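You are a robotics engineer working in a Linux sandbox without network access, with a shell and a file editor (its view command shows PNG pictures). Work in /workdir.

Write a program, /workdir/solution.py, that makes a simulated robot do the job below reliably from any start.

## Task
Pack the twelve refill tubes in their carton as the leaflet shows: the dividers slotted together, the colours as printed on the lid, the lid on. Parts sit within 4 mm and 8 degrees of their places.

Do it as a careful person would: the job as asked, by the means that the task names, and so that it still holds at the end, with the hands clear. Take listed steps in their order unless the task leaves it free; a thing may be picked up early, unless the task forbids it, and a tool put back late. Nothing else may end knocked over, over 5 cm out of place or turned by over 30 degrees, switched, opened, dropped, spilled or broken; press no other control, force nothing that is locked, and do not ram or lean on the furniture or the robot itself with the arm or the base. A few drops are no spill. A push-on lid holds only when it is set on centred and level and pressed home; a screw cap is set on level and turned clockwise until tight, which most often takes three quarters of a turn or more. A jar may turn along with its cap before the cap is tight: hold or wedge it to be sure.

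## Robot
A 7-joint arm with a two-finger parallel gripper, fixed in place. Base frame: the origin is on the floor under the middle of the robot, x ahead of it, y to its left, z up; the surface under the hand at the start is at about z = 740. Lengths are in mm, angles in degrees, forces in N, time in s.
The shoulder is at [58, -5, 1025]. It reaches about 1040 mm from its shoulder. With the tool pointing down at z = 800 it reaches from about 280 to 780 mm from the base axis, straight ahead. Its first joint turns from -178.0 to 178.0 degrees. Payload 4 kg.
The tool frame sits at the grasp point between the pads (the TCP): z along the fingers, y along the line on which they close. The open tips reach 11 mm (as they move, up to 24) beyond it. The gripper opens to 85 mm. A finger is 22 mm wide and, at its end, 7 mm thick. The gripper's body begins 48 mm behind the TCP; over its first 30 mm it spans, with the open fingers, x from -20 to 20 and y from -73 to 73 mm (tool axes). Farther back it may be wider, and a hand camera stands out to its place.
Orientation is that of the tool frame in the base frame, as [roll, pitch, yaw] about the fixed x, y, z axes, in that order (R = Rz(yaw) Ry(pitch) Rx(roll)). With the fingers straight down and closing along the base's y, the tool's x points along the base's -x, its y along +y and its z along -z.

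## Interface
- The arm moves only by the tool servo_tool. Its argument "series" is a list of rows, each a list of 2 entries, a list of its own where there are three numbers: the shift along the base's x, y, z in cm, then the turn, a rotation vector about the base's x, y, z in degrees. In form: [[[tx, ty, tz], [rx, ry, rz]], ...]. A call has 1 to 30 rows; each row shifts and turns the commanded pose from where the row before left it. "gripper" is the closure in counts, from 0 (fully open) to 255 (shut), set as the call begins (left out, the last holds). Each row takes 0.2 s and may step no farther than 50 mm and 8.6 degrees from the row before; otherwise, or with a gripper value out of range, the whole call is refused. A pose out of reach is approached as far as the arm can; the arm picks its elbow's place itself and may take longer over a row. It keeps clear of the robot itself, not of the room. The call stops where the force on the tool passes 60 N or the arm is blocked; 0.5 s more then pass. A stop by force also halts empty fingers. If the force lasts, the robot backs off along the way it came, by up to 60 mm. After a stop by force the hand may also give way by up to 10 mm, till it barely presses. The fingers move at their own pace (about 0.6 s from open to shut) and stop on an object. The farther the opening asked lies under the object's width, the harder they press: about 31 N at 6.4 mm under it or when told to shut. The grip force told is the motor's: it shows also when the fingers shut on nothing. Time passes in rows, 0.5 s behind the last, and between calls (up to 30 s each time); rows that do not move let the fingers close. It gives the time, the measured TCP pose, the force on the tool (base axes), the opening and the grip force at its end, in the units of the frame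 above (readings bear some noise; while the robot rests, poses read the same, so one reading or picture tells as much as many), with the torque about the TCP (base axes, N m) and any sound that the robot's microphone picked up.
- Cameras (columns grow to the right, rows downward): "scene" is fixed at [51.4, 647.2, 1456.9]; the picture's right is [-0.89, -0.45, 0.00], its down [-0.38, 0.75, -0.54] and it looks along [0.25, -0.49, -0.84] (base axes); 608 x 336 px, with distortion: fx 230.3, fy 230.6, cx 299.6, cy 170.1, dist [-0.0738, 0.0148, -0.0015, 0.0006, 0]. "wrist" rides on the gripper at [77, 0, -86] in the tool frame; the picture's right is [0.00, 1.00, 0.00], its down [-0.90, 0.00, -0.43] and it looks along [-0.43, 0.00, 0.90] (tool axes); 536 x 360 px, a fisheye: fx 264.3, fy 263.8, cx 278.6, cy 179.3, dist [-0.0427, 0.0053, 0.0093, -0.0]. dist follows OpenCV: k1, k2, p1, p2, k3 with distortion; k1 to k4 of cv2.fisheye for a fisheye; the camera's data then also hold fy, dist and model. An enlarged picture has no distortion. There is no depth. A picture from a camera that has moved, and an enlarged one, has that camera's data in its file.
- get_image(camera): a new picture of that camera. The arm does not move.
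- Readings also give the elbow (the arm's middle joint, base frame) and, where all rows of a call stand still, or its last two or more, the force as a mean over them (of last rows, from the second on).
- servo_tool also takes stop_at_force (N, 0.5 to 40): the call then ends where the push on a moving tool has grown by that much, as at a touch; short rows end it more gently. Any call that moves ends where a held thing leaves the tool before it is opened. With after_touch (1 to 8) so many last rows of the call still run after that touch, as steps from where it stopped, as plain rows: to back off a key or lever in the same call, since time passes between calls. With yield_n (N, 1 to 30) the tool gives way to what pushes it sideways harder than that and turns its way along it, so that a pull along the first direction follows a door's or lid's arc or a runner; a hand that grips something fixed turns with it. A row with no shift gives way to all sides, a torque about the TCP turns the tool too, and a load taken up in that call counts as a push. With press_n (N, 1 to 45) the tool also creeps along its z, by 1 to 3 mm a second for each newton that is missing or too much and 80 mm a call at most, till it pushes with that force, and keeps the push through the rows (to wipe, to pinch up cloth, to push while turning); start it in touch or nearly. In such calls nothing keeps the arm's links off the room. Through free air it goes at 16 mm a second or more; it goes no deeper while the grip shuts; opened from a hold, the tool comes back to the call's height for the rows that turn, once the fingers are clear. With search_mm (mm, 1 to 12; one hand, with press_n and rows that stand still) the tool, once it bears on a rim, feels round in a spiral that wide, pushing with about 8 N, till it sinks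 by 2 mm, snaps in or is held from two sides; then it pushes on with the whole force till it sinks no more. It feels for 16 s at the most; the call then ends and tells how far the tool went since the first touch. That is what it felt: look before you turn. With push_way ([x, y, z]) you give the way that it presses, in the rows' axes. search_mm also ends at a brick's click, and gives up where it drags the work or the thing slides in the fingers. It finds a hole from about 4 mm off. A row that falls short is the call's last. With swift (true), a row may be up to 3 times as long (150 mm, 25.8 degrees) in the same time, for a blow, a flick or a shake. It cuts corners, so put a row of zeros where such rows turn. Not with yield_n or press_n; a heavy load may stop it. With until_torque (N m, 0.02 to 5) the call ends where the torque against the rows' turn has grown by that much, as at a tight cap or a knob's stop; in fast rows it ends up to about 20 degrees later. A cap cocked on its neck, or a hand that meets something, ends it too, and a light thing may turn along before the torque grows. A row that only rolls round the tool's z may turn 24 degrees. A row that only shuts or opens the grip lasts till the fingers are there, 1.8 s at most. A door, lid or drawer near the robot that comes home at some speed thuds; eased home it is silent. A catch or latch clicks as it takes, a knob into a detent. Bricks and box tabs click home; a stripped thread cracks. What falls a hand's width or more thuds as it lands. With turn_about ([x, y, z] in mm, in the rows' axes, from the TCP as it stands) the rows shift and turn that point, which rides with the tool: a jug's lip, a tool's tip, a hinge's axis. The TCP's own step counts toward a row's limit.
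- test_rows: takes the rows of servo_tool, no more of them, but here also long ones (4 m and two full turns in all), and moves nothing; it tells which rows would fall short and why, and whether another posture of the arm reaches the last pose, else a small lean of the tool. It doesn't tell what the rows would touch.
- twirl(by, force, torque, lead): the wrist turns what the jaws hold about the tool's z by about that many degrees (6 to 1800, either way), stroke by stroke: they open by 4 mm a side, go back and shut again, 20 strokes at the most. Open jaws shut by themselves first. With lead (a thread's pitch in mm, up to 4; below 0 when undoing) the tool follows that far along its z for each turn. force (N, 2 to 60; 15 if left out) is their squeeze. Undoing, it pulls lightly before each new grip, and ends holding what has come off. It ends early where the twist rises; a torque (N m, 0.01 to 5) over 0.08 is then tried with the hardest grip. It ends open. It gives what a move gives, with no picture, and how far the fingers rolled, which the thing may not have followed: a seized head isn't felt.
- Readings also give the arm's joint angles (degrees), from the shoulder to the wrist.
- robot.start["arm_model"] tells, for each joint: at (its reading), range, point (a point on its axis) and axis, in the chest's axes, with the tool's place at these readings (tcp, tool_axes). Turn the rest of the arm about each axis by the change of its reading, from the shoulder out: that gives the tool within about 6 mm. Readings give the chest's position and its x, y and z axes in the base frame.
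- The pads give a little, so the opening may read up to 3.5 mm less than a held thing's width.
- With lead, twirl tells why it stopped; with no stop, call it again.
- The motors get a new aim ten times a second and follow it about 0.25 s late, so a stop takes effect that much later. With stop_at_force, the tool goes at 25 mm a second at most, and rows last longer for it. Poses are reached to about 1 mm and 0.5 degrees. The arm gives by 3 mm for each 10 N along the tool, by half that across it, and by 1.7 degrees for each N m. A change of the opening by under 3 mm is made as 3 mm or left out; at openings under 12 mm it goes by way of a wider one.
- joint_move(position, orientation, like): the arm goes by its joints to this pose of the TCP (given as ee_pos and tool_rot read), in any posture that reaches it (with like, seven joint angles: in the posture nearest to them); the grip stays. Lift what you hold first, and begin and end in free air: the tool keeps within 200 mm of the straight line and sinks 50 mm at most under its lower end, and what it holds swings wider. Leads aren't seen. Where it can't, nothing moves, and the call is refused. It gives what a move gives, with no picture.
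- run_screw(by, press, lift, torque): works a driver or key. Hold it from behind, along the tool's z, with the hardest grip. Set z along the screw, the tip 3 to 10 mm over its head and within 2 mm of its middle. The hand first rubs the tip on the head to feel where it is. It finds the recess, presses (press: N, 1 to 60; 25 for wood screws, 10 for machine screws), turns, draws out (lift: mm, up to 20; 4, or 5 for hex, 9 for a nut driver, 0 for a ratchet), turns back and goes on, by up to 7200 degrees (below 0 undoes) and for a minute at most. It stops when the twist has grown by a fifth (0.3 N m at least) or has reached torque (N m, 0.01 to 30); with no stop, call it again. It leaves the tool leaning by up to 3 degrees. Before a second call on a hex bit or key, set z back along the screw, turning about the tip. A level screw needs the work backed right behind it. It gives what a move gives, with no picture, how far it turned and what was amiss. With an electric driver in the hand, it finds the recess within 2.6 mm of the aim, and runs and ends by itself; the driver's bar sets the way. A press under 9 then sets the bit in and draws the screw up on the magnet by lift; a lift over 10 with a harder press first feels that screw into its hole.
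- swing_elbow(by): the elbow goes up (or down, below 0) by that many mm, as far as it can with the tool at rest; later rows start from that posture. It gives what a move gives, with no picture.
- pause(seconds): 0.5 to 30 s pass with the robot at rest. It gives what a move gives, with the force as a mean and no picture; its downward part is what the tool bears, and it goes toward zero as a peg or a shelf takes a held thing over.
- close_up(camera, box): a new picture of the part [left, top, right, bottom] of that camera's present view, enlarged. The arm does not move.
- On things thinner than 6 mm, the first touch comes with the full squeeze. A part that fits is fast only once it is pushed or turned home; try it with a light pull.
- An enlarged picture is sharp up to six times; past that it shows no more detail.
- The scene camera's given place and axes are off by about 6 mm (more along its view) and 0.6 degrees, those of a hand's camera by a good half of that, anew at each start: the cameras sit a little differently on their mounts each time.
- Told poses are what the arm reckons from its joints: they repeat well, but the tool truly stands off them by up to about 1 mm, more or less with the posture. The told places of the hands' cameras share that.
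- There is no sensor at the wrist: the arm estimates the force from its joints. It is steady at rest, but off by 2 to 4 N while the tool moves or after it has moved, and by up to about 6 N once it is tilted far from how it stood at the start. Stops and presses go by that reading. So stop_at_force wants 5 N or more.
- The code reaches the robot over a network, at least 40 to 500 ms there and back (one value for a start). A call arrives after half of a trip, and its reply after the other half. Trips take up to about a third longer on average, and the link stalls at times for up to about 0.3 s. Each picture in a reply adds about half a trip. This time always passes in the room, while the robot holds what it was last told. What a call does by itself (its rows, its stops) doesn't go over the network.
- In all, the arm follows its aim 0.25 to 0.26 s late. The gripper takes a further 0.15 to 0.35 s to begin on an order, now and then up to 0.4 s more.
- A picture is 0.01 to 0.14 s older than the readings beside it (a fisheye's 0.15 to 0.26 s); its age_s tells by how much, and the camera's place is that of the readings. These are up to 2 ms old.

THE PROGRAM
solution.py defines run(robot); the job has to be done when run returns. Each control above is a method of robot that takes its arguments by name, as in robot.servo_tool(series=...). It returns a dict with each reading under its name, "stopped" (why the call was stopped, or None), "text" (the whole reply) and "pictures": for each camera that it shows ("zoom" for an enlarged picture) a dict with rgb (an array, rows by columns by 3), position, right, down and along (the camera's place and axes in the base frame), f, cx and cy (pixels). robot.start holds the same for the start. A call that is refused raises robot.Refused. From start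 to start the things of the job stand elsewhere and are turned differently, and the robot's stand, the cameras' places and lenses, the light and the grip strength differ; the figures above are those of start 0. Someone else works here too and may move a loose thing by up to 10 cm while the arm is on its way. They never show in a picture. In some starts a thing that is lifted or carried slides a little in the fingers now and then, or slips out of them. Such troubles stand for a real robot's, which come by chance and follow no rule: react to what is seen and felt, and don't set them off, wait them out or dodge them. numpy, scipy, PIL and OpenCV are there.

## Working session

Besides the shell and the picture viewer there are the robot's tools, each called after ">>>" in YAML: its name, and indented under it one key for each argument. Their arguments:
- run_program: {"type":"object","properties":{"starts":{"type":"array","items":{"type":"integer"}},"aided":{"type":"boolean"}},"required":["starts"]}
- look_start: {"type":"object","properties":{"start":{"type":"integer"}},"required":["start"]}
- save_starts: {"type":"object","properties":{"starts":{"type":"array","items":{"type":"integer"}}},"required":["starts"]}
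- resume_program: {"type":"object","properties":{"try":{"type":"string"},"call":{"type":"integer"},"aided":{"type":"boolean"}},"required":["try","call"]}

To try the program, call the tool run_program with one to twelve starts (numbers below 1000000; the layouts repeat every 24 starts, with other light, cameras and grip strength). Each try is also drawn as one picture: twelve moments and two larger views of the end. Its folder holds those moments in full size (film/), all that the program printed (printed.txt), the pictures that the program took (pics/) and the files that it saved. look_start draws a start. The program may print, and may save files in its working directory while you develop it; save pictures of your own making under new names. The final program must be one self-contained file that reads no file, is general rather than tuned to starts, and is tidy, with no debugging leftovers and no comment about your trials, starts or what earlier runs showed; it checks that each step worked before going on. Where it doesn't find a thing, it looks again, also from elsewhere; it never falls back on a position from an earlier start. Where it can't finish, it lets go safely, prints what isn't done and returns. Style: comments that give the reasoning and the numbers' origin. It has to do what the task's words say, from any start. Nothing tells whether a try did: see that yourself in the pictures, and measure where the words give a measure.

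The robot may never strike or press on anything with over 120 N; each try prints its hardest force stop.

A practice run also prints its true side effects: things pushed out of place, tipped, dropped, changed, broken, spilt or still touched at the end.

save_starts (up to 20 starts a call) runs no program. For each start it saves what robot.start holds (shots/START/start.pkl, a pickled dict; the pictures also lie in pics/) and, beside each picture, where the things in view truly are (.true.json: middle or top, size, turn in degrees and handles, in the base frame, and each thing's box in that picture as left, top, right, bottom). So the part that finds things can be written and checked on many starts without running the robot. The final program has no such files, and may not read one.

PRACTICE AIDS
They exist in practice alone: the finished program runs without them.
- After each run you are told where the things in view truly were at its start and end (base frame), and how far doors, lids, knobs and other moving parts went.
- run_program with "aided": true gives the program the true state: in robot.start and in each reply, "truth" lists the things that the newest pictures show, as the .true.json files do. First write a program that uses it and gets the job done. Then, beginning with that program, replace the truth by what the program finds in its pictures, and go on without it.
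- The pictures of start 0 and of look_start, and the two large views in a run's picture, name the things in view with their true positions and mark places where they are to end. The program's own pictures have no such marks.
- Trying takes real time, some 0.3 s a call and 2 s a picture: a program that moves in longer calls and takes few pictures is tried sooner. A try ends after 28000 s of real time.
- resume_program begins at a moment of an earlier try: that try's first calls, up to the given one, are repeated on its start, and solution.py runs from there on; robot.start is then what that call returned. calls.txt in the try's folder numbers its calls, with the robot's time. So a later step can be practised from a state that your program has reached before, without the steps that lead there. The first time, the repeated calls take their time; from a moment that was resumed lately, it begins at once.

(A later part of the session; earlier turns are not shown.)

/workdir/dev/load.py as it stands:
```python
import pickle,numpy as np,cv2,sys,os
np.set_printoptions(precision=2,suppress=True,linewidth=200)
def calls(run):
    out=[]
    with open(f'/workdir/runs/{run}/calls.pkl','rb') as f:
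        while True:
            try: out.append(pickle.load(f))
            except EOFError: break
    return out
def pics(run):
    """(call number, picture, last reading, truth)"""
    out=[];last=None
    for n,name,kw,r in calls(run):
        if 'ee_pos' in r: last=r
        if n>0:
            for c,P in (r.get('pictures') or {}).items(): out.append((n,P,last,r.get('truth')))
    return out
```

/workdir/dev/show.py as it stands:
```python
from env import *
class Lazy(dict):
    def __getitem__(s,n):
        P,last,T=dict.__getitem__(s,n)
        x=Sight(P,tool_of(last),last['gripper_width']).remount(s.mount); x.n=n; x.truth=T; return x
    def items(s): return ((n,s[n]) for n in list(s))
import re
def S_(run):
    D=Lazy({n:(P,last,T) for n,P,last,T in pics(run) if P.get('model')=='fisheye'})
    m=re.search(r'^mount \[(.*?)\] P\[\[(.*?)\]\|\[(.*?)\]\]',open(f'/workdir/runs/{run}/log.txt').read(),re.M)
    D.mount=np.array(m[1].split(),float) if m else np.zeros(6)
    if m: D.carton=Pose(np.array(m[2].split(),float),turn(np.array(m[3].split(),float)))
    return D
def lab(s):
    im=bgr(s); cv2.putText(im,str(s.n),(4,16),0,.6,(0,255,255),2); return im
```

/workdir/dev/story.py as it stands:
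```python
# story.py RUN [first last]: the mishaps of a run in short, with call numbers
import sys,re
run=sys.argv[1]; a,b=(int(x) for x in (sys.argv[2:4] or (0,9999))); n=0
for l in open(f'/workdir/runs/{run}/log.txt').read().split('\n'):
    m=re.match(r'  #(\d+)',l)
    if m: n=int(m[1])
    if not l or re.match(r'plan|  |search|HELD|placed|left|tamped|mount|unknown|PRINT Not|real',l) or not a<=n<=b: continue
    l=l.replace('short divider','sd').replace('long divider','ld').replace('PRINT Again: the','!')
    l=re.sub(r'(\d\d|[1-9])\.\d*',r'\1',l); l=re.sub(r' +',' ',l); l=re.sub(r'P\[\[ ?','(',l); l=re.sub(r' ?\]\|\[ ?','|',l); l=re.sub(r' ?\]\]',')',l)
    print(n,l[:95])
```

```bash
cd /workdir; sed -n '/^class Divider/,/^class Tube/p' src/i_parts.py
```

```text
class Divider(Part):
    """`slot` is its offset across its rack."""
    FACES, EDGES = (DIVIDER_THICKNESS, 17.0, 12.0), (DIVIDER_HEIGHT, 49.0, 46.0)
    SHORT_PLACES = [Pose.flat(u, 0, FLOOR + DIVIDER_HEIGHT, 90) for u in PITCH * np.arange(-2, 3)]
    play = (20, 3, 3)           # the walls fix it lengthwise, and hide its ends
    drop, leeway = 22.0, 30.0   # on a groove's mouth it would stop 40 short
    postures = [turn((tilt, 0, 0)) for tilt in (90, 45, 0)]
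    colour = "plate"

    def __init__(self, bench, rack, half_length, slot):
        super().__init__(bench)
        self.rack, self.half_length, self.slot = rack, half_length, slot
        self.body = np.array([[(-half_length, -1.5, -DIVIDER_HEIGHT), (half_length, 1.5, 0)]])
        self.shape = np.vstack([rectangle(half_length, 1.5, z) for z in np.linspace(0, -DIVIDER_HEIGHT, 6)])
        if half_length == SHORT:
            self.name, self.places = "short divider", self.SHORT_PLACES
            self.notches, self.holds = line((0, 0, -3), (0, 0, 3 - NOTCH), 2), (0, -20, 20)
        else:
            self.name, self.places, self.look_from = "long divider", [Pose(UP * (FLOOR + DIVIDER_HEIGHT))], 60.0
            self.notches = np.vstack([line((u, 0, 3 - DIVIDER_HEIGHT), (u, 0, -3 - NOTCH), 2)
                                      for u in PITCH * np.arange(-2, 3)])
            self.holds = PITCH * np.array([-0.5, 0.5, -1.5, 1.5])

    def outline(self, sight, pose):
        """In the carton the walls hide the ends."""
        if pose.tilt > 0.1:
            return plate_outline(self.half_length, sight, pose, self.bench.carton)
        return divider_outline(self.half_length)[:2 if self.bench.carton.covers(pose.p) else 4]

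    def confirm(self, sights, guess, free=None):
        """An end that is not found may lie beyond the search, and the other be a false one; so it is tried shifted."""
        match = self.match(sights, guess, free)
        if self.plausible(*match[1:]) and (match[1][2:] < 0.5 * match[2][2:]).any():
            match = self.best_match(sights, [match[0].nudged([x, 0, 0, 0, 0, 0]) for x in (0, -6, 6, -12, 12)], free)
        return match[0] if self.plausible(*match[1:]) else None

    @staticmethod
    def plausible(agree, visible):
        return agree[:2].sum() >= max(12, 0.6 * visible[:2].sum()) and (agree[2:].sum() >= 3 or visible[2:].sum() < 5)

    @property
    def racked(self):
        """Unless it has been taken out, or was seen elsewhere."""
        if self.packed or self.lost or self is self.bench.held:
            return False
        return not self.pose or self.is_ready() and abs(self.pose.p[2] - self.bench.table - RACKED) < 3

    def note(self, pose):
        """One in its rack tells where that is, unless it has fallen in, maybe into another slot."""
        fell = self.lost
        super().note(pose)
        if pose and self.racked:
            if self.rack.pose and self.pose.R[:, 0] @ self.rack.pose.R[:, 0] < 0:
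                self.pose = spun(self.pose, 180)
            if fell:
                self.slot = RACK_PITCH * round(self.rack.pose.local(self.pose.p)[1] / RACK_PITCH)
            else:
                self.rack.note(self.pose.nudged([0, -self.slot, 0, 0, 0, 0]))

    def in_slot(self):
        return self.rack.pose.nudged([0, self.slot, 0, 0, 0, 0])

    def is_ready(self):
        return self.pose.tilt < 0.1

    def steady(self):
        return self.racked

    def astray(self):
        return not self.racked

    def search(self, sights, plan):
        """The edge of one that lies looks like the top of one that stands; after a fall its face has to show too."""
        if self.racked:
            self.rack.search(sights, plan)
            return
        pose = self.confirm(sights, self.in_slot() if self.lost else self.pose)
        self.note(None if pose and self.lost and self.likeness([self.bared(s) for s in sights], pose) < 0.3 else pose)

    def search_fallen(self, sights, look_round):
        """In a groove its face hardly shows, so it is only taken to be there if it is seen nowhere else."""
        self.search_anyhow(sights, look_round)
        self.search_places(sights)

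    def lookalikes(self):
        """Tubes too, as they may stand in front of it; packed dividers show only thin edges."""
        return [part for part in self.bench.parts if not part.packed] + [self.bench.leaflet]

    def bared(self, sight):
        """In front of the carton it shows only by its hue, which is 0.06 to 0.15 yellower than the walls'."""
        card, hue = sight.fields["card"], sight.fields["hue"]
        carton = sight.clear - sight.without([self.bench.carton.corners()]).clear
        walls = np.percentile(np.append(hue[carton * card > 0.5], 0.5), 40)
        share = np.maximum(1 - carton, ramp(hue - walls, 0.03, 0.08))
        sight = super().bared(sight)
        sight.fields = {**sight.fields, "plate": share * card, "lit plate": share * sight.fields["lit card"]}
        return sight

    def probes(self, eyes):
        """Card inside its border, and none 3.5 mm beside that as each eye sees it, even edge on."""
        inside, outside = [], []
        for points, along, out in borders(self.half_length, self.half_length / 4):
            beside = unit(np.cross(along, eyes - points))
            inside.append(points - 3 * out)
            outside.append(points + 3.5 * beside * np.sign(beside @ out)[..., None])
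        return [("plate", np.vstack(inside), 0.55), ("plate", np.concatenate(outside, -2), -0.45)]

    def face_shown(self, eyes):
        return np.abs(unit(eyes - self.body[0].mean(0))[:, 0, 1]) + 0.02

    def at_rest(self, sights, pose):
        """Upright if it nearly is, for it does not turn over and stand. Else turned so that the notches are
        where they show; and flat if it nearly is or that fits about as well, since the pictures tell its slope
        to about 10 degrees only."""
        ways = pose, pose.nudged([0, 0, -DIVIDER_HEIGHT, 0, 180, 0])
        if min(way.tilt for way in ways) < 7:
            pose = min(ways, key=lambda way: way.tilt)
            upright, racked = Pose.flat(*pose.p, pose.yaw), self.bench.table + RACKED
            return Pose.flat(*pose.p[:2], racked, pose.yaw) if abs(pose.p[2] - racked) < 4 else upright
        notches = np.vstack([way(self.notches) for way in ways])
        pose = min(ways, key=lambda way: sum(sample(s.fields["lit plate"], s.project(way(self.notches))).sum()
                                             for s in sights if s.sees(notches).mean() > 0.7))
        middle = self.body[0].mean(0)
        axes = aligning(pose.R[:, 1] * np.sign(pose.R[2, 1]), UP) @ pose.R
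        flat, agree, _ = self.match(sights, self.grounded(Pose(pose(middle) - axes @ middle, axes), 8))
        level = abs(pose.R[2, 1]) > np.cos(np.radians(12))
        return flat if level or agree.sum() > 0.85 * self.match(sights, pose, FREE)[1].sum() else pose

    def grips(self, pose):
        """By the faces, as deep as the rack allows, for it may slide, or less deep where another lies against
        it; the long one over a cell, between two notches."""
        if pose.tilt > 0.1:
            yield from self.odd_grips
            return
        for x, lean, across in product(self.holds, range(-40, 41, 8), range(-9, 10, 3)):
            grip = pinch((x, 0, 0), self.FACES, lean, across)
            for shy in (0, 6, 13, 20) if abs(lean) <= 16 and not across else (0,):
                cost = 0.2 * abs(lean) + 4 * abs(across) + 0.15 * abs(x) + 1.5 * shy
                yield cost, grip.down_to(RACK_HEIGHT - RACKED + 0.5 + shy)

    @cached_property
    def odd_grips(self):
        """One that leans is taken by its faces, from any side where it stands out, with the tips 5 mm or more
        inside its border; one that lies, by its long edges, beside the notches. Where the tips cannot pass its
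        lower face, flat ones would climb over the 3 mm edge; so the hand leans, and takes it with their corners."""
        grips, length, ends = [], self.half_length, (13 - self.half_length, self.half_length - 13)
        entries = [*product((0, *ends), (0, -DIVIDER_HEIGHT)),
                   *product((-length, length), DIVIDER_HEIGHT * np.array([0, -0.5, -1]))]
        for (x, z), lean, depth in product(entries, range(-180, 180, 20), (22, 14, 8)):
            entry = Pose((x, 0, z), turn((0, lean, 0)))
            if (np.abs(entry(-UP * depth) - self.body[0].mean(0)) < (length - 5, 1, DIVIDER_HEIGHT / 2 - 5)).all():
                for across in (0, -10, 10, -20, 20):
                    grip = pinch(-UP * depth, (DIVIDER_THICKNESS, 17.0 + abs(across) / 2, 12.0), 0, across)
                    grips.append((0.15 * abs(lean) + 0.3 * abs(across) + 22 - depth, grip.at(entry * grip)))
        face = Pose((0, 0, -DIVIDER_HEIGHT / 2), turn((-90, 0, 0)))
        for x, yaw in product([x for x in (*self.holds, *ends) if x], (0, 180)):
            edgewise = [(0.3 * abs(lean) + 0.5 * abs(across),
                         pinch((x, 0, 0), self.EDGES, lean, across, 6.5 + 20 * np.tan(np.radians(abs(across)))))
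                        for lean, across in product((0, -20, 20, -40, 40), (0, -15, 15))]
            edgewise += [(15 + 0.8 * abs(abs(lean) - 45), pinch((x, 0, 0), self.EDGES, lean).down_to(-2.0))
                         for lean in (-45, 45, -35, 35, -25, 25)]
            grips += [(cost + 4 * abs(x) / length, grip.at(spun(face, yaw) * grip)) for cost, grip in edgewise]
        return [(cost, grip) for cost, grip in grips if clearance(hand_boxes(grip.width)[8:], grip, self.shape) > 3]

    def tops(self):
        spots = product((0, -self.half_length / 2, self.half_length / 2), (0, -10, 10, -20, 20))
        return [(0.2 * abs(x) + 0.3 * abs(z), self.pose((x, 0, z - DIVIDER_HEIGHT / 2))) for x, z in spots]

    def pushes(self):
        return product((-ALONG, ALONG), (15, 27, 110))

    def settled(self, grip):
        """Held by the faces, it lines up with the pads, however they stood."""
        if grip.width > DIVIDER_THICKNESS:
            return grip
        axes = aligning(grip.R[:, 1] * np.sign(grip.R[1, 1]), ACROSS) @ grip.R
        tips = grip(UP * tip_reach(grip.width)) * (1, 0, 1)
        return grip.at(Pose(tips - axes[:, 2] * tip_reach(grip.width), axes))

    def depth_to_spare(self, grip):
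        """Stopped by its top edge, they would be the whole depth short."""
        return -lowest(hand_boxes(grip.width), grip) - 10 if self.is_ready() else 0.0

    def approach(self, pose, grip):
        """Straight up out of a slot; else along the fingers, and in its own plane if they take it by the faces."""
        if pose.tilt < 0.1:
            return UP
        return -pose.R @ unit(grip.R[:, 2] * (1, grip.width > DIVIDER_THICKNESS, 1))

    def clear_of_all(self, poses):
        points = self.bench.obstacles(self)
        return [pose for pose in poses
                if clearance(self.body, pose, points) > 20 and self.bench.inset(self.corners(pose)).min() > 0]

    def asides(self):
        """Flat, or with one edge on the table and leaning so far that it falls flat."""
        poses = []
        for spot, yaw, (slope, roll) in product(self.bench.free_spots(self, 3), range(0, 360, 45),
                                                [(0, 0), *product([55], range(0, 360, 45))]):
            axes = turn((0, 0, yaw)) @ turn((90 - slope, 0, 0)) @ turn((0, roll, 0))
            poses.append(self.grounded(Pose(spot - axes @ self.body[0].mean(0), axes), np.inf))
        return self.clear_of_all(poses)

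    def rests(self):
        """Standing on its edge where there is room, else in its slot; and, on the way there from lying flat,
        leaning at 45 degrees on a rack and past its corner."""
        bench, slope, props = self.bench, 45.0, []
        stood = self.clear_of_all(Pose.flat(*spot[:2], bench.table + DIVIDER_HEIGHT, yaw)
                                  for spot, yaw in product(bench.free_spots(self, 10), range(0, 180, 30)))
        for rack, side, end in product(bench.racks, (0, 90, 180, 270), (-1, 1)):
            along, out = np.abs(rack.body[0, 1] @ turn((0, 0, side)))[:2]
            if rack.known and along > self.half_length / 2:
                x = end * max(along + 36 - self.half_length, 0)
                edge = spun(rack.pose, side).nudged([x, out, RACK_HEIGHT - RACKED, 90 - slope, 0, 0])
                props.append(edge.nudged([0, 1.5, DIVIDER_HEIGHT - RACK_HEIGHT / np.sin(np.radians(slope)), 0, 0, 0]))
        return stood[:15] or [self.in_slot()], [pose for pose in props if bench.inset(self.corners(pose)).min() > -15]


class Tube(Part):
```

```bash
cd /workdir; python3 dev/story.py 072_start1022 | cut -c1-120 | head -75; cat dev/tr.py; cat dev/ends.py
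```

```text
32 TAKE sd (493 458 790|0. 0. 2) True
45 has left 249 0.0
48 TAKE sd (491 490 790|0. 0. 3) True
61 has left 293 0.0
64 TAKE sd (490 522 790|0. 0. 3) True
77 has left 262 0.0
80 TAKE sd (489 554 790|0. 0. 2) True
89 ! sd slipped out of the fingers
97 hunt sd (702 246 744|53 -82 -88) 0.40
103 hunt sd (738 231 746|79 53 41) 0.37
103 fallen (739 232 738|91 60 47) [31 35 10 15] [67 57 27 26] 0.57
107 hunt sd (703 246 747|50 -77 -91) 0.41
113 hunt sd (741 233 739|87 61 49) 0.38
113 fallen (704 246 748|48 -75 -92) [42 37 17 4] [57 67 27 26] 0.85
113 SLIDE sd [-69 1 0. ] [-69 1 0. ] (713 242 780|180 -2 0.) (array([0., 0., 0.]), -1)
123 ! sd could not be taken where it lay
133 hunt sd (638 248 740|63 -90 -79) 0.49
140 hunt sd (674 233 741|84 57 51) 0.44
140 fallen (676 234 739|87 60 47) [32 45 9 16] [72 70 26 33] 0.78
140 SLIDE sd [-67 -18 0. ] [-67 -18 0. ] (652 238 772|-175 0.1 -14) (array([ 3, -9, 0. ]), -0.03609
149 ! sd could not be taken where it lay
157 hunt sd (570 233 745|56 -74 -84) 0.39
163 hunt sd (607 220 749|66 49 61) 0.34
163 fallen (575 244 744|54 -73 -86) [34 29 0 10] [54 56 1 33] 0.51
167 hunt sd (605 209 745|81 65 47) 0.33
173 hunt sd (609 222 742|80 57 58) 0.42
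173 fallen (610 223 738|86 61 58) [28 32 13 0] [60 60 32 0] 0.50
175 hunt sd (577 253 776|67 -41 -102) 0.30
181 hunt sd (609 225 742|77 60 55) 0.31
181 fallen (607 223 742|88 65 53) [34 23 10 0] [50 61 22 0] 0.93
181 SLIDE sd [-54 44 0. ] [-54 44 0. ] (570 232 782|179 9 0.) (array([0., 0., 0.]), 5)
191 ! sd could not be taken where it lay
199 hunt sd (559 258 742|83 64 58) 0.41
205 hunt sd (559 256 742|77 61 62) 0.39
205 fallen (559 257 739|86 69 57) [40 39 3 26] [72 68 22 33] 0.70
205 SLIDE sd [-29 63 0. ] None None None
205 SLIDE sd [-29 63 0. ] None None None
205 SLIDE sd [ 29 -63 0. ] [ 29 -63 0. ] (548 259 770|179 15 0.) (array([0., 0., 0.]), 9)
215 ! sd could not be taken where it lay
223 hunt sd (549 202 744|64 -74 -79) 0.43
229 hunt sd (588 196 745|70 56 64) 0.46
229 fallen (588 194 740|83 69 52) [46 46 3 22] [71 67 19 33] 0.64
229 SLIDE sd [-29 63 0. ] [-29 63 0. ] (573 172 777|179 14 0.) (array([0., 0., 0.]), 9)
237 ! sd could not be taken where it lay
246 hunt sd (524 256 740|71 -89 -70) 0.42
252 hunt sd (525 259 743|59 -80 -76) 0.39
252 fallen (525 256 746|55 -69 -83) [40 33 26 1] [66 72 33 21] 0.73
252 SLIDE sd [-29 63 0. ] None None None
252 SLIDE sd [ 29 -63 0. ] [ 29 -63 0. ] (552 249 770|179 15 0.) (array([0., 0., 0.]), 9)
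262 ! sd could not be taken where it lay
270 hunt sd (553 193 741|64 -76 -78) 0.42
276 hunt sd (554 192 745|58 -73 -79) 0.35
276 fallen (554 191 748|53 -66 -83) [43 38 17 1] [67 67 33 12] 0.70
276 SLIDE sd [-11 69 0. ] [-11 69 0. ] (568 162 778|116 137 0.) (array([0., 0., 0.]), 99)
284 ! sd could not be taken where it lay
292 hunt sd (540 147 813|10 -34 85) 0.37
298 hunt sd (525 236 785|-8 -91 -51) 0.29
302 hunt sd (572 244 739|94 79 49) 0.35
308 hunt sd (574 244 741|78 68 56) 0.41
308 fallen (536 251 749|52 -66 -83) [36 38 25 3] [69 57 33 21] 0.78
308 SLIDE sd [-19 22 0. ] [-19 22 0. ] (555 247 779|179 16 0.) (array([0., 0., 0.]), 10)
318 ! sd could not be taken where it lay
326 hunt sd (555 261 747|67 52 63) 0.45
332 hunt sd (519 273 742|64 -75 -78) 0.44
332 fallen (557 263 739|83 67 58) [38 33 4 28] [72 66 26 33] 0.65
332 shove (556 262 744|74 60 60) inf
332 SLIDE sd [-30 63 0. ] None None None
332 SLIDE sd [-30 63 0. ] None None None
332 SLIDE sd [ 30 -63 0. ] [ 30 -63 0. ] (546 264 770|179 16 0.) (array([0., 0., 0.]), 10)
340 ! sd could not be taken where it lay
348 hunt sd (547 211 743|60 -78 -76) 0.39
354 hunt sd (547 210 746|56 -80 -76) 0.44
354 fallen (548 211 747|52 -69 -82) [44 38 14 8] [67 72 30 20] 0.80
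354 shove (587 202 747|82 69 52) inf
354 SLIDE sd [-30 63 0. ] [-30 63 0. ] (581 177 777|179 16 0.) (array([0., 0., 0.]), 10)
# tr.py RUN name n1 n2: true poses of things of that name in the pictures between these calls, when they change
from load import *
run,name,a,b=sys.argv[1],sys.argv[2],int(sys.argv[3]),int(sys.argv[4])
old=set()
for n,P,last,T in pics(run):
    if a<=n<=b:
        now=['%s(%d,%d,%d y%d t%d z%d-%d)'%(('holder' if 'holder' in t['name'] else ''),*t['centre'],t['yaw'],t['tilt'],*t['foot_top_z']) for t in T or [] if name in t['name']]
        new=[x for x in now if x not in old]; old|=set(now)
        if new: print(n,*new)
# ends.py RUN:CALL ...: the wrist pictures at or just before these calls
from show import *
ims=[]
for a in sys.argv[1:]:
    r,ns=a.split(':'); D=S_(r)
    for n in ns.split(','): ims.append(lab(D[max(m for m in D if m<=int(n))]))
sheet(ims,cols=3 if len(ims)!=4 else 2)
```

```bash
cd /workdir/dev; python3 tr.py 072_start168 'short divider' 20 200 | cut -c1-200 | head -20;  python3 tr.py 072_start168 'carton' 20 200 | cut -c1-100 | head; python3 tr.py 072_start1022 'short divider' 85 125 | cut -c1-250; python3 ends.py 072_start168:44,46,48,66,68,101 072_start1022:99,101,103; sed -n '/#2[0-9] /p' ../runs/072_start168/log.txt | cut -c1-200
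```

```text
20 (149,510,770 y64 t0 z750-790) (177,496,770 y64 t0 z750-790) (206,482,770 y64 t0 z750-790) (235,468,770 y64 t0 z750-790) (264,454,770 y64 t0 z750-790)
31 (150,510,770 y64 t0 z750-790) (178,496,770 y64 t0 z750-790) (207,482,770 y64 t0 z750-790) (236,468,770 y64 t0 z750-790) (522,420,779 y44 t90 z743-814)
58 (537,422,766 y40 t89 z743-789)
80 (520,440,766 y41 t89 z743-789)
113 (469,389,766 y33 t89 z743-789)
147 (507,330,766 y32 t89 z743-789)
190 (544,270,766 y32 t90 z743-788)
20 (468,501,775 y-47 t0 z740-810)
80 (452,518,775 y-47 t0 z740-810)
113 (413,478,775 y-55 t0 z740-810)
147 (451,420,775 y-56 t0 z740-810)
190 (489,361,775 y-57 t0 z740-810)
86 (487,587,770 y3 t0 z750-790) (489,555,770 y3 t0 z750-790) (722,185,763 y-2 t0 z743-783) (720,141,763 y-2 t0 z743-783) (720,97,763 y-2 t0 z743-783)
91 (488,586,770 y3 t0 z750-790) (723,240,744 y67 t90 z743-746) (722,184,763 y-1 t0 z743-783)
125 (658,242,744 y69 t90 z743-746) (660,186,763 y0 t0 z743-783) (660,143,763 y0 t0 z743-783) (661,99,763 y0 t0 z743-783)
  #20 get_image wrist
  #21 servo 1 grip=203 t50 443.5 473.9 924.6 | -179 0 131 F -1 0 -2 w 17.3 g0 q 36 51 -36 57 28 79 64 
  #22 servo 11  t53 263.7 455.3 864.1 | -179 0 63 F 1 -1 -1 w 17.3 g0 q 52 38 -21 90 16 54 -15 
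  #23 get_image wrist
  #24 servo 2  t54 264.7 454.4 863.8 | 179 0 64 F 0 1 -2 w 17.3 g0 q 52 38 -21 90 16 54 -15 
  #25 servo 20 stop=8 t59 264.6 453.9 788.8 | -179 0 64 F 0 1 1 w 17.6 g0 q 53 45 -18 94 19 43 -16 
  #26 get_image wrist
  #27 servo 1 grip=255 t60 264.5 453.9 789.0 | -179 0 64 F 0 1 0 w 2.9 g16 q 53 45 -19 94 19 43 -16 
  #28 servo 9  t62 265.0 454.5 881.6 | -179 0 64 F 0 1 -2 w 2.9 g15 q 51 37 -22 89 15 56 -13 
  #29 servo 9  t65 527.7 435.6 879.9 | 179 0 42 F 0 0 0 w 0.00 g14 q 37 54 -14 52 12 74 -6 stopped in row 9: the held thing left the tool; the commanded pose is now the measured one
```

View /workdir/tmp/a.png

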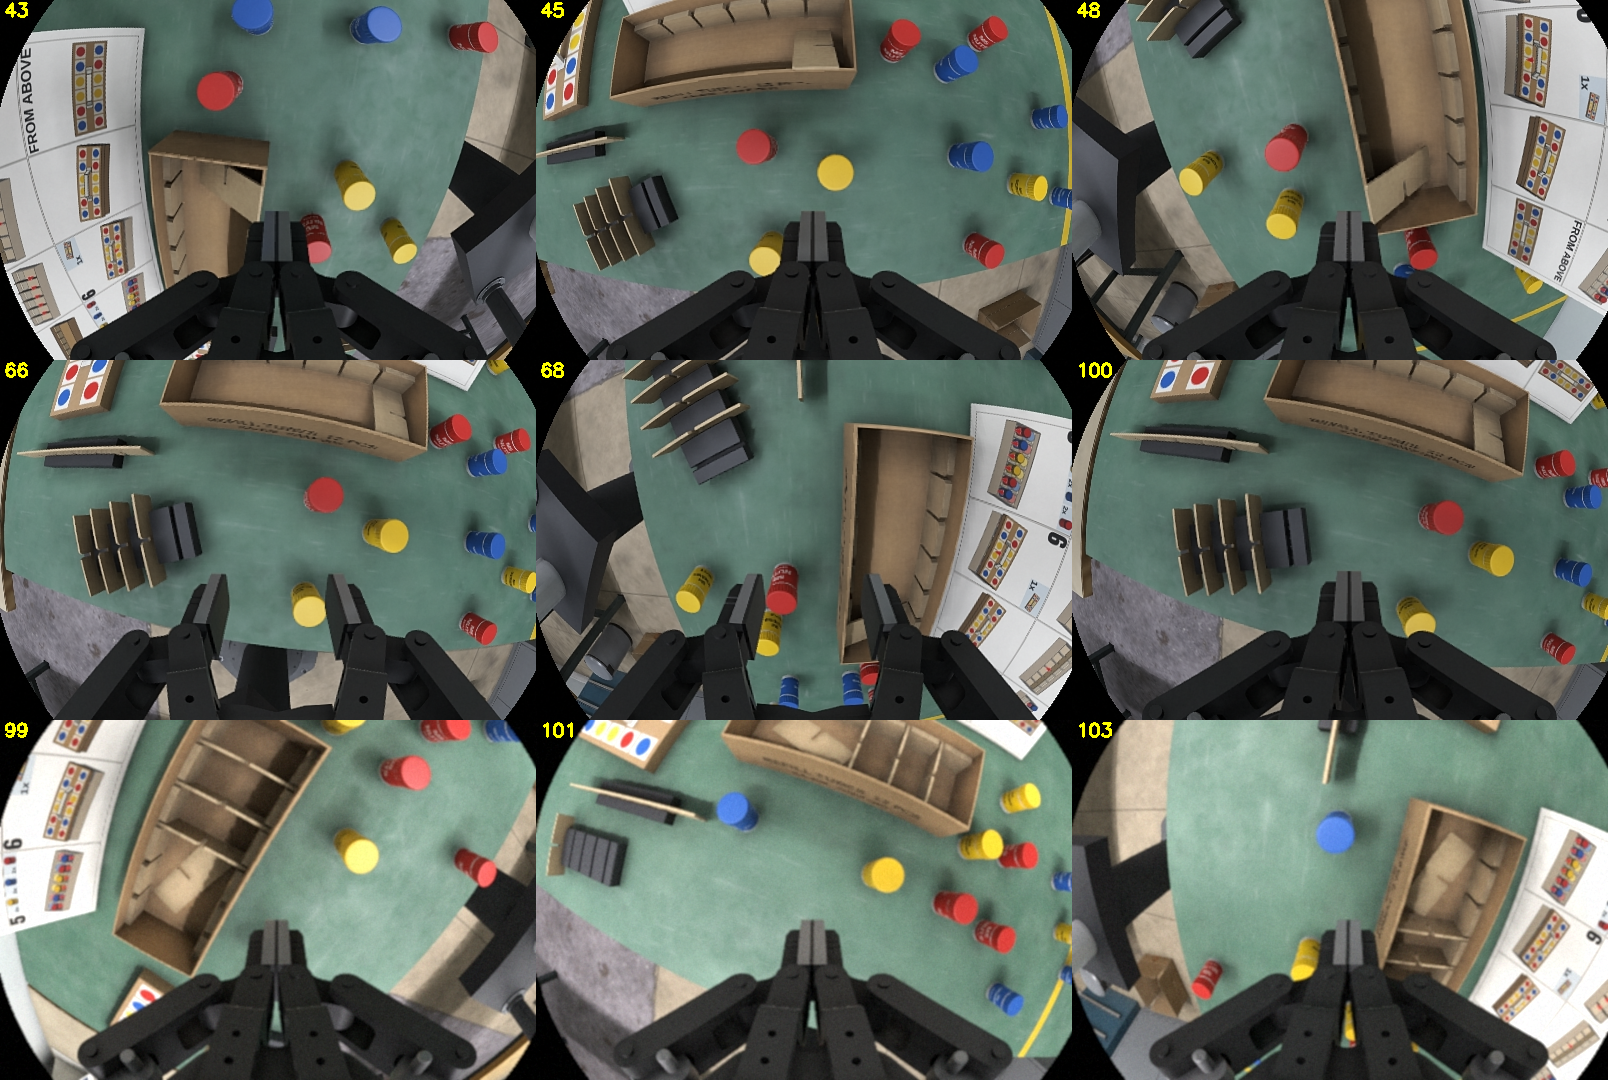

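```bash
cd /workdir; cat src/c_geom.py src/c_hand.py src/h_arm.py
```

```text
# ---------------------------------------------------------------- geometry

ALONG, ACROSS, UP = np.eye(3)
FINGERS_DOWN = np.diag([1.0, -1.0, -1.0])


def wrap(angle, period=360.0):
    return (angle + period / 2) % period - period / 2


def unit(v):
    return v / np.maximum(np.linalg.norm(v, axis=-1, keepdims=True), 1e-9)


def heading(angle):
    return np.array([np.cos(np.radians(angle)), np.sin(np.radians(angle)), 0.0])


def bearing(v):
    return float(np.degrees(np.arctan2(v[1], v[0])))


def turn(vector):
    """Rotation matrix of a rotation vector given in degrees."""
    return cv2.Rodrigues(np.radians(np.asarray(vector, float)))[0]


def turn_of(matrix):
    return np.degrees(Rotation.from_matrix(matrix).as_rotvec())


def angle_between(a, b):
    return float(np.degrees(np.arccos(np.clip(unit(a) @ unit(b), -1, 1))))


def aligning(a, b):
    """Rotation matrix that turns one direction into another the short way."""
    return turn(unit(np.cross(a, b)) * angle_between(a, b))


class Pose:
    """A place and an orientation; called on points, it carries them to the outer frame."""

    def __init__(self, p=(0, 0, 0), R=np.eye(3)):
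        self.p, self.R = np.array(p, float), np.array(R, float)

    @staticmethod
    def flat(x, y, z, yaw):
        return Pose((x, y, z), turn((0, 0, yaw)))

    def __call__(self, points):
        return np.asarray(points, float) @ self.R.T + self.p

    def __mul__(self, other):
        return Pose(self(other.p), self.R @ other.R)

    def inverse(self):
        return Pose(-self.p @ self.R, self.R.T)

    def local(self, points):
        return (np.asarray(points, float) - self.p) @ self.R

    def shifted(self, by):
        return Pose(self.p + by, self.R)

    def nudged(self, six):
        """Shifted and turned along and about its own axes."""
        return self * Pose(six[:3], turn(six[3:]))

    def moved(self, six):
        """Shifted and turned along and about the outer axes."""
        return Pose(self.p + six[:3], turn(six[3:]) @ self.R)

    @property
    def yaw(self):
        return bearing(self.R[:, 0])

    @property
    def tilt(self):
        return angle_between(self.R[:, 2], UP)


def apart(a, b):
    """How far two poses differ, with a degree counted as 2 mm, as at a long part's end."""
    return float(np.linalg.norm(a.p - b.p) + 2 * np.linalg.norm(turn_of(a.R @ b.R.T)))


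def hand_axes(yaw, lean=0.0, toward=0.0):
    """Tool axes: fingers down, camera on the side `yaw`, tips swung by `lean` `toward` a bearing."""
    return turn(lean * heading(toward - 90)) @ turn((0, 0, yaw)) @ FINGERS_DOWN


def lean_and_yaw(R):
    """The reverse of hand_axes, with the lean as a rotation vector that turns along with the yaw."""
    lean = turn_of(aligning(-UP, R[:, 2]))
    yaw = bearing(turn(-lean) @ R[:, 0])
    return lean @ turn((0, 0, yaw)), yaw


# ---------------------------------------------------------------- the hand's shape

def tip_reach(opening):
    """How far the fingertips stand beyond the TCP: they swing on 57 mm links, 11 mm when open."""
    return np.sqrt(57.15 ** 2 - (opening / 2 - 4.9) ** 2) - 32.6


def hand_boxes(opening):
    """The hand as boxes (low corner, high corner) in the tool frame; the camera sees the first nine."""
    tip, y = tip_reach(opening), opening / 2
    finger = [((-11, y, tip - 6.5), (11, y + 7, tip)),
              ((-11, y, tip - 42), (11, y + 13.3, tip - 6.5)),
              ((-19, y, tip - 62), (19, y + 33, tip - 42)),
              ((-19, 0.8 * y, -80), (19, max(y + 33, 63), tip - 62))]
    mirrored = [((x0, -y1, z0), (x1, -y0, z1)) for (x0, y0, z0), (x1, y1, z1) in finger]
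    rest = [((-20, -40, -85), (20, 40, -48)),       # palm
            ((-52, -45, -150), (45, 45, -80)),      # motor
            ((45, -18, -130), (102, 18, -76)),      # camera
            ((40, -47, -180), (84, 47, -126)),      # the arm's own camera housing
            ((-50, -50, -350), (50, 50, -150))]     # wrist
    return np.array(finger + mirrored + rest, float)


def box_corners(low, high):
    return np.array([(x, y, z) for x in (low[0], high[0]) for y in (low[1], high[1]) for z in (low[2], high[2])])


def lowest(boxes, frame):
    """The height of the lowest corner of boxes that ride on a frame."""
    return float(frame.p[2] + np.minimum(boxes[:, 0] * frame.R[2], boxes[:, 1] * frame.R[2]).sum(1).min())


def clearance(boxes, frame, points):
    """The least distance from the points to boxes that ride on `frame`; below 0 inside one."""
    if not len(points):
        return np.inf
    local = frame.local(points)[:, None]
    outside = np.maximum(boxes[:, 0] - local, local - boxes[:, 1])
    return float((np.linalg.norm(np.maximum(outside, 0), axis=-1) + np.minimum(outside.max(-1), 0)).min())

# ---------------------------------------------------------------- the arm

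class Reach:
    """Where the arm gets to, from its link lengths; the elbow is taken to point up."""

    def __init__(self, start):
        model = start["arm_model"]
        chest = Pose(start["chest position"], np.array(start["chest axes"]).T)
        point = chest(model["point"])
        self.shoulder = np.append(point[0][:2], point[1][2])
        axis = np.array(model["axis"]) @ chest.R.T
        self.upper = abs((point[3] - point[1]) @ axis[2])
        self.fore = abs((point[5] - point[3]) @ axis[4])
        self.hand = float(np.linalg.norm(chest(model["tcp"]) - point[5]))

    def polar(self, p):
        d = np.asarray(p)[:2] - self.shoulder[:2]
        return float(np.hypot(*d)), bearing(d)

    def point(self, radius, azimuth, z):
        return np.append(self.shoulder[:2] + radius * heading(azimuth)[:2], z)

    def posture(self, tool):
        """Spare length of the stretched arm, and the angles of joints 4 to 7."""
        wrist = tool.p - self.hand * tool.R[:, 2]
        radius, azimuth = self.polar(wrist)
        rise = wrist[2] - self.shoulder[2]
        a, b, span = self.upper, self.fore, np.hypot(radius, rise)
        elbow = np.arccos(np.clip((span ** 2 - a * a - b * b) / (2 * a * b), -1, 1))
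        pitch = np.pi / 2 - np.arctan2(rise, radius) + np.arctan2(a * np.sin(elbow), b + a * np.cos(elbow))
        M = (turn((0, 0, azimuth)) @ turn((0, np.degrees(pitch), 0))).T @ tool.R
        return (a + b - span, np.degrees(elbow), bearing(M[:, 2]), angle_between(M[:, 2], UP),
                wrap(180 - bearing((-M[2, 0], M[2, 1]))))

    def elbow_height(self, tool):
        wrist = tool.p - self.hand * tool.R[:, 2] - self.shoulder
        a, b, span = self.upper, self.fore, np.linalg.norm(wrist)
        lift = np.arccos(np.clip((a * a + span ** 2 - b * b) / (2 * a * span), -1, 1))
        return self.shoulder[2] + a * np.sin(np.arcsin(wrist[2] / span) + lift)

    def allows(self, tool, spare=8.0):
        """Inside the joints' ranges, and off the straight wrist where the servo would flail."""
        left, elbow, twist, bend, roll = self.posture(tool)
        return left >= spare and elbow < 135 and abs(twist) < 115 and 14 < bend < 108 and abs(roll) < 158


class Arm:
    """Moves to absolute poses through servo_tool, and keeps the last readings."""

    STILL = [[0.0, 0.0, 0.0], [0.0, 0.0, 0.0]]

    def __init__(self, robot):
        self.robot = robot
        self.reach = Reach(robot.start)
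        self.last = robot.start

    @property
    def tool(self):
        axes = Rotation.from_euler("xyz", self.last["tool_rot"], degrees=True).as_matrix()
        return Pose(self.last["ee_pos"], axes)

    @property
    def opening(self):
        return self.last["gripper_width"]

    @property
    def tangled(self):
        """Whether the wrist has passed through the straight position, which leaves joint 7 half a turn off, or
        the upper arm leans backward, with joint 1 turned away from the hand and toward its stop."""
        joints = self.last["joint angles"]
        return joints[5] < 0 or abs(joints[0] - self.reach.polar(self.tool.p)[1]) > 90

    def way(self, start, goal, step=40.0, arc=True):
        """Poses from start to goal: round the shoulder, and turning the way that keeps joint 7 off its stop."""
        (lean0, yaw0), (lean1, yaw1) = lean_and_yaw(start.R), lean_and_yaw(goal.R)
        (r0, a0), (r1, a1) = self.reach.polar(start.p), self.reach.polar(goal.p)
        spin = wrap(yaw1 - yaw0)
        if arc:
            now = self.last["joint angles"][6]
            roll = self.reach.posture(goal)[4] - now - wrap(self.reach.posture(start)[4] - now)
            spin += 360 * round((roll + a1 - a0 - spin) / 360)
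        length = max(np.linalg.norm(goal.p - start.p), arc * np.radians(abs(a1 - a0)) * max(r0, r1))
        count = max(length / step, (abs(spin) + np.linalg.norm(lean1 - lean0)) / 7.5)
        # A long move starts and ends with a row of half the length, so that nothing is jerked.
        shares = np.ones(max(1, int(np.ceil(count - 1e-6))))
        if len(shares) > 2 and step > 10:
            shares = np.concatenate([[0.5], shares[1:], [0.5]])
        poses = []
        for s in np.cumsum(shares) / shares.sum():
            p = start.p + s * (goal.p - start.p)
            if arc:
                p = self.reach.point(r0 + s * (r1 - r0), a0 + s * (a1 - a0), p[2])
            poses.append(Pose(p, turn((0, 0, yaw0 + s * spin)) @ turn(lean0 + s * (lean1 - lean0)) @ FINGERS_DOWN))
        return poses

    def follow(self, poses, rest=1, **options):
        """Runs through the poses; False if the robot stopped or fell short on the way."""
        rows, before = [], self.tool
        for pose in poses:
            rows.append([((pose.p - before.p) / 10).tolist(), turn_of(pose.R @ before.R.T).tolist()])
            before = pose
        rows += [self.STILL] * rest
        for first in range(0, len(rows), 30):
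            self.last = self.robot.servo_tool(series=rows[first:first + 30], **options)
            if self.last["stopped"] or np.linalg.norm(self.tool.p - poses[min(first + 29, len(poses) - 1)].p) > 6:
                return False
        return True

    def straight(self, goal, step=30.0, **options):
        return self.follow(self.way(self.tool, goal, step, arc=False), **options)

    def raise_elbow(self):
        """The servo shares each turn of the hand with the elbow, which so creeps sideways and down."""
        if self.last["elbow"][2] < self.reach.elbow_height(self.tool) - 30:
            self.last = self.robot.swing_elbow(by=300)

    def unwind(self, tool):
        """Goes by the joints to a pose, with the elbow up and the wrist bent the usual way."""
        like = np.array([self.reach.polar(tool.p)[1], 10.0, 0.0, *self.reach.posture(tool)[1:]])
        angles = Rotation.from_matrix(tool.R).as_euler("xyz", degrees=True)
        try:
            self.last = self.robot.joint_move(position=tool.p.tolist(), orientation=angles.tolist(), like=like.tolist())
        except self.robot.Refused as reason:
            print("The joints stay as they are:", reason)

    def grip(self, opening):
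        """Counts for an opening, from the gripper's own readings; 0 shuts it with the full squeeze."""
        counts = np.interp(opening, (0, 2.9, 18.0, 33.3, 42.8, 85.1), (255, 245, 200, 155, 128, 0))
        self.last = self.robot.servo_tool(series=[self.STILL], gripper=int(round(counts)))
```

```bash
cd /workdir; sed -n '/^class Leaflet/,/^class Part/p;/^class Lid/,$p' src/i_parts.py; cat dev/env.py
```

```text
class Leaflet(Thing):
    shape = (sheet_of(LEAFLET[0] + 5, LEAFLET[1] / 2, 0, 12) + (0, LEAFLET[1] / 2, 0)) @ turn((90 - LEAFLET[2], 0, 0)).T
    body = np.array([[shape.min(0), shape.max(0)]])

    def search(self, sights, plan):
        bench = self.bench
        pose, score = search_leaflet(sights, plan, bench.table, bench.reach.polar(bench.carton.pose.p)[1])
        LOG('search leaflet', pose, score)
        self.note(pose if score > 0.5 else None)


class Rack(Thing):
    """Its frame is level with the tops of its dividers; it is found by them."""

    def __init__(self, bench, half_length, half_width):
        super().__init__(bench)
        self.body = np.array([[(-half_length, -half_width, -RACKED), (half_length, half_width, RACK_HEIGHT - RACKED)]])
        self.shape = np.vstack([sheet_of(half_length, half_width, RACK_HEIGHT - RACKED, 4),
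                                rectangle(half_length, half_width, RACK_HEIGHT / 2 - RACKED)])

    def dividers(self):
        return [divider for divider in self.bench.dividers if divider.rack is self and divider.racked]

    def refresh(self, sights):
        """Brings it up to date, if the sights show it; it is light, and a mishap may have shifted it."""
        if self.pose and any(sight.sees(self.pose(self.shape * (1, 1, 0))).mean() > 0.9 for sight in sights):
            racked = self.dividers()
            for divider in racked:
                divider.note(divider.confirm(sights, divider.pose))
            if not racked:
                plan = Plan(self.pose.p, 200, 1.5)
                on_table = self.bench.inset(plan.xy) > -35
                pose, score = search_rack(sights, plan, self.bench.table, self.body[0, 1, :2], on_table)
                LOG('search rack', pose, score)
                self.note(pose if score > 0.6 else self.pose)
            elif not all(divider.known for divider in racked):
                self.search(sights, Plan(self.pose.p, 250))

    def search(self, sights, plan):
        """Looks for all the dividers that are left in it at once, which tells them from any other line."""
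        bench, racked = self.bench, self.dividers()
        half_length, slots = racked[0].half_length, np.array([d.slot for d in racked])
        others = [(thing.pose, thing.body[0, 1]) for thing in bench.dividers + [bench.carton, bench.lid]
                  if thing.known and not thing.packed and thing not in racked]
        yaws = np.arange(-90, 90, 200 / half_length) + (self.pose.yaw if self.pose else 0)
        guess, score = search_dividers(sights, plan, bench.table, half_length, slots - slots.mean(), yaws, others)
        LOG('search', racked[0].name, guess, score)
        for divider, slot in zip(racked, slots - slots.mean()):
            divider.note(divider.confirm(sights, guess.nudged([0, slot, 0, 0, 0, 0])) if score > 0.3 else None)


class Part(Thing):
class Lid(Part):
    name = "lid"
    play = (4, 4, 2.5)
    drop, leeway = 0.0, 14.0    # on the rim it would stop 24 short
    look_from = 25.0
    likely = 0.15               # nothing else has its print, and leaning away it shows little of that
    outline = staticmethod(lid_outline)
    body = np.array([[(-LID[0], -LID[1], -LID[2]), (LID[0], LID[1], 0)]])
    shape = np.vstack([sheet_of(*LID[:2], 0, 8), rectangle(*LID[:2], -14), sheet_of(*BAR[:2], BAR[2], 4)])
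    places = [Pose(UP * (CARTON[2] + 2.5))]
    colours = home = None
    pressed = False

    @staticmethod
    def plausible(agree, visible):
        """Shifted by one dot it would match as well, but for the dots at one end."""
        shown = np.flatnonzero(visible >= 8)
        return agree.sum() >= max(30, 0.6 * visible.sum()) and (agree[shown] < 0.25 * visible[shown]).sum() < 2

    def free(self, pose):
        return FLAT if pose.tilt < 0.01 else FREE

    def search(self, sights, plan):
        """Flat on the table, unless it has fallen: then it may lie on something."""
        if not self.lost:
            guess, score = search_lid(sights, plan, self.bench.table + LID[2], np.arange(0, 180, 4))
            LOG('search lid', guess, score)
            pose = self.confirm(sights, guess) if score > 0.4 else None
            self.colours = self.colours or pose and read_lid(sights, pose)
            self.note(self.colours and pose)
            self.home = self.pose if self.known else self.home

    def is_ready(self):
        return True

    def steady(self):
        return self.pose.tilt < 0.01

    def sits(self, place):
        return self.pressed and super().sits(place)

    def approach(self, pose, grip):
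        return pose.R[:, 2]

    def tops(self):
        """Beside the handle, on the robot's side."""
        spots = self.pose([(0, -42, 0), (0, 42, 0), (-90, 0, 0), (90, 0, 0)])
        return [(0.0, min(spots, key=lambda spot: self.bench.reach.polar(spot)[0]))]

    def pushes(self):
        """Downhill, off what it leans on."""
        return [(axis, 45) for axis in (ALONG, -ALONG, ACROSS, -ACROSS) if self.pose.R[2] @ axis < -0.15]

    def in_hand(self, sight, believed):
        """It may have slid, and its bar may have turned square with pads that leaned."""
        closing = believed.R.T @ sight.tool.R[:, 1]
        bar = Pose(UP * (BAR[2] - 5))
        square = believed * bar.nudged([0, 0, 0, np.degrees(np.arctan(closing[2] / closing[1])), 0, 0]) * bar.inverse()
        guesses = [pose.shifted(-UP * slide) for pose in (believed, square) for slide in SLIDES[:3]]
        pose, agree, visible = self.best_match([sight], guesses, FREE)
        return pose if self.plausible(agree, visible) else None

    def candidates(self, sight, random, count=30):
        """Three spots, each taken for one of the four dots of its colour, fix a pose."""
        spots, dots, camera = printed_dots(sight), lid_dots(), sight.pose
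        for _ in range(count if len(spots) >= 3 else 0):
            colours, rays = zip(*(spots[k] for k in random.permutation(len(spots))[:3]))
            marks = np.array([ray[:2] / ray[2] for ray in rays])
            for points in product(*(dots[np.array(self.colours) == colour] for colour in colours)):
                _, turns, shifts = cv2.solveP3P(np.array(points), marks, np.eye(3), None, cv2.SOLVEPNP_AP3P)
                for vector, shift in zip(turns, shifts):
                    pose = camera * Pose(shift.ravel(), turn(np.degrees(vector.ravel())))
                    if pose.R[2, 2] > 0.2 and 0 < pose.p[2] - self.bench.table < 150:
                        yield pose(self.body[0].mean(0)), pose.R

    def probes(self, eyes):
        """The white squares tell its dots from the packed tubes' caps."""
        return [("dot", np.vstack([dot + ring(8, 3) for dot in lid_dots()]), 0.55),
                ("white", np.vstack([dot + ring(21, 8)[1::4] for dot in lid_dots()]), 0.45)]

    def turns(self, pose):
        """Either way round only if the print reads the same both ways."""
        return (0, 180) if self.colours == self.colours[::-1] else (0,)

    def grips(self, pose):
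        """Across the handle's bar, with the tips 2 mm over the lid."""
        yaws = {0, 180} - set(self.turns(pose)[1:])
        for x, yaw, lean, across in product((0, -20, 20), yaws, range(-40, 41, 10), range(-35, 36, 7)):
            grip = pinch((x, 0, 0), (2 * BAR[1], 34.0, 30.0), lean, across).down_to(2.0)
            # Leaning across, the pads are to be centred on the bar, not their tips.
            off = grip.p[1] + grip.R[1, 2] * (BAR[2] - 5 - grip.p[2]) / grip.R[2, 2]
            centred = grip.at(Pose.flat(0, 0, 0, yaw) * grip.shifted((0, -off, 0)))
            yield 0.2 * abs(lean) + 0.6 * abs(across) + 0.2 * abs(x), centred

    def rests(self):
        return [self.home], []
import glob
from load import *
from sheet import sheet
for _f in sorted(glob.glob('/workdir/src/*.py')): exec(compile(open(_f).read(),_f,'exec'))
def LOG(*a): print(*a)
def tool_of(last): return Pose(last['ee_pos'],Rotation.from_euler('xyz',last['tool_rot'],degrees=True).as_matrix())
def sights(run):
    out=[]
    for n,P,last,T in pics(run):
        if P.get('model')!='fisheye': continue
        t=tool_of(last)
        s=Sight(P,t,last['gripper_width']); s.n=n; s.truth=T; out.append(s)
    return out
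def bgr(s): return s.rgb[...,::-1].copy()
def dots(im,px,c=(0,255,255),k=1):
    for p in np.reshape(px,(-1,2)): cv2.circle(im,tuple(((p+.5)*k*16-8).astype(int).tolist()),12,c,-1,cv2.LINE_AA,4)
    return im
def paint(s):
    F=s.fields; o=np.zeros((s.height,s.width,3),np.float32)
    for k,c in dict(red=(0,0,255),blue=(255,60,0),yellow=(0,255,255),card=(40,90,140),mat=(0,90,0),white=(255,255,255)).items(): o+=F[k][...,None]*c
    return np.clip(o*(0.25+.75*s.clear[...,None])+(1-s.clear[...,None])*(60,0,60),0,255).astype(np.uint8)
SET=(0,1,4,5,10,14,15,17,22,23)
Pose.__repr__=lambda x:'P[%s|%s]' % (np.round(x.p, 1), np.round(turn_of(x.R), 1))
```

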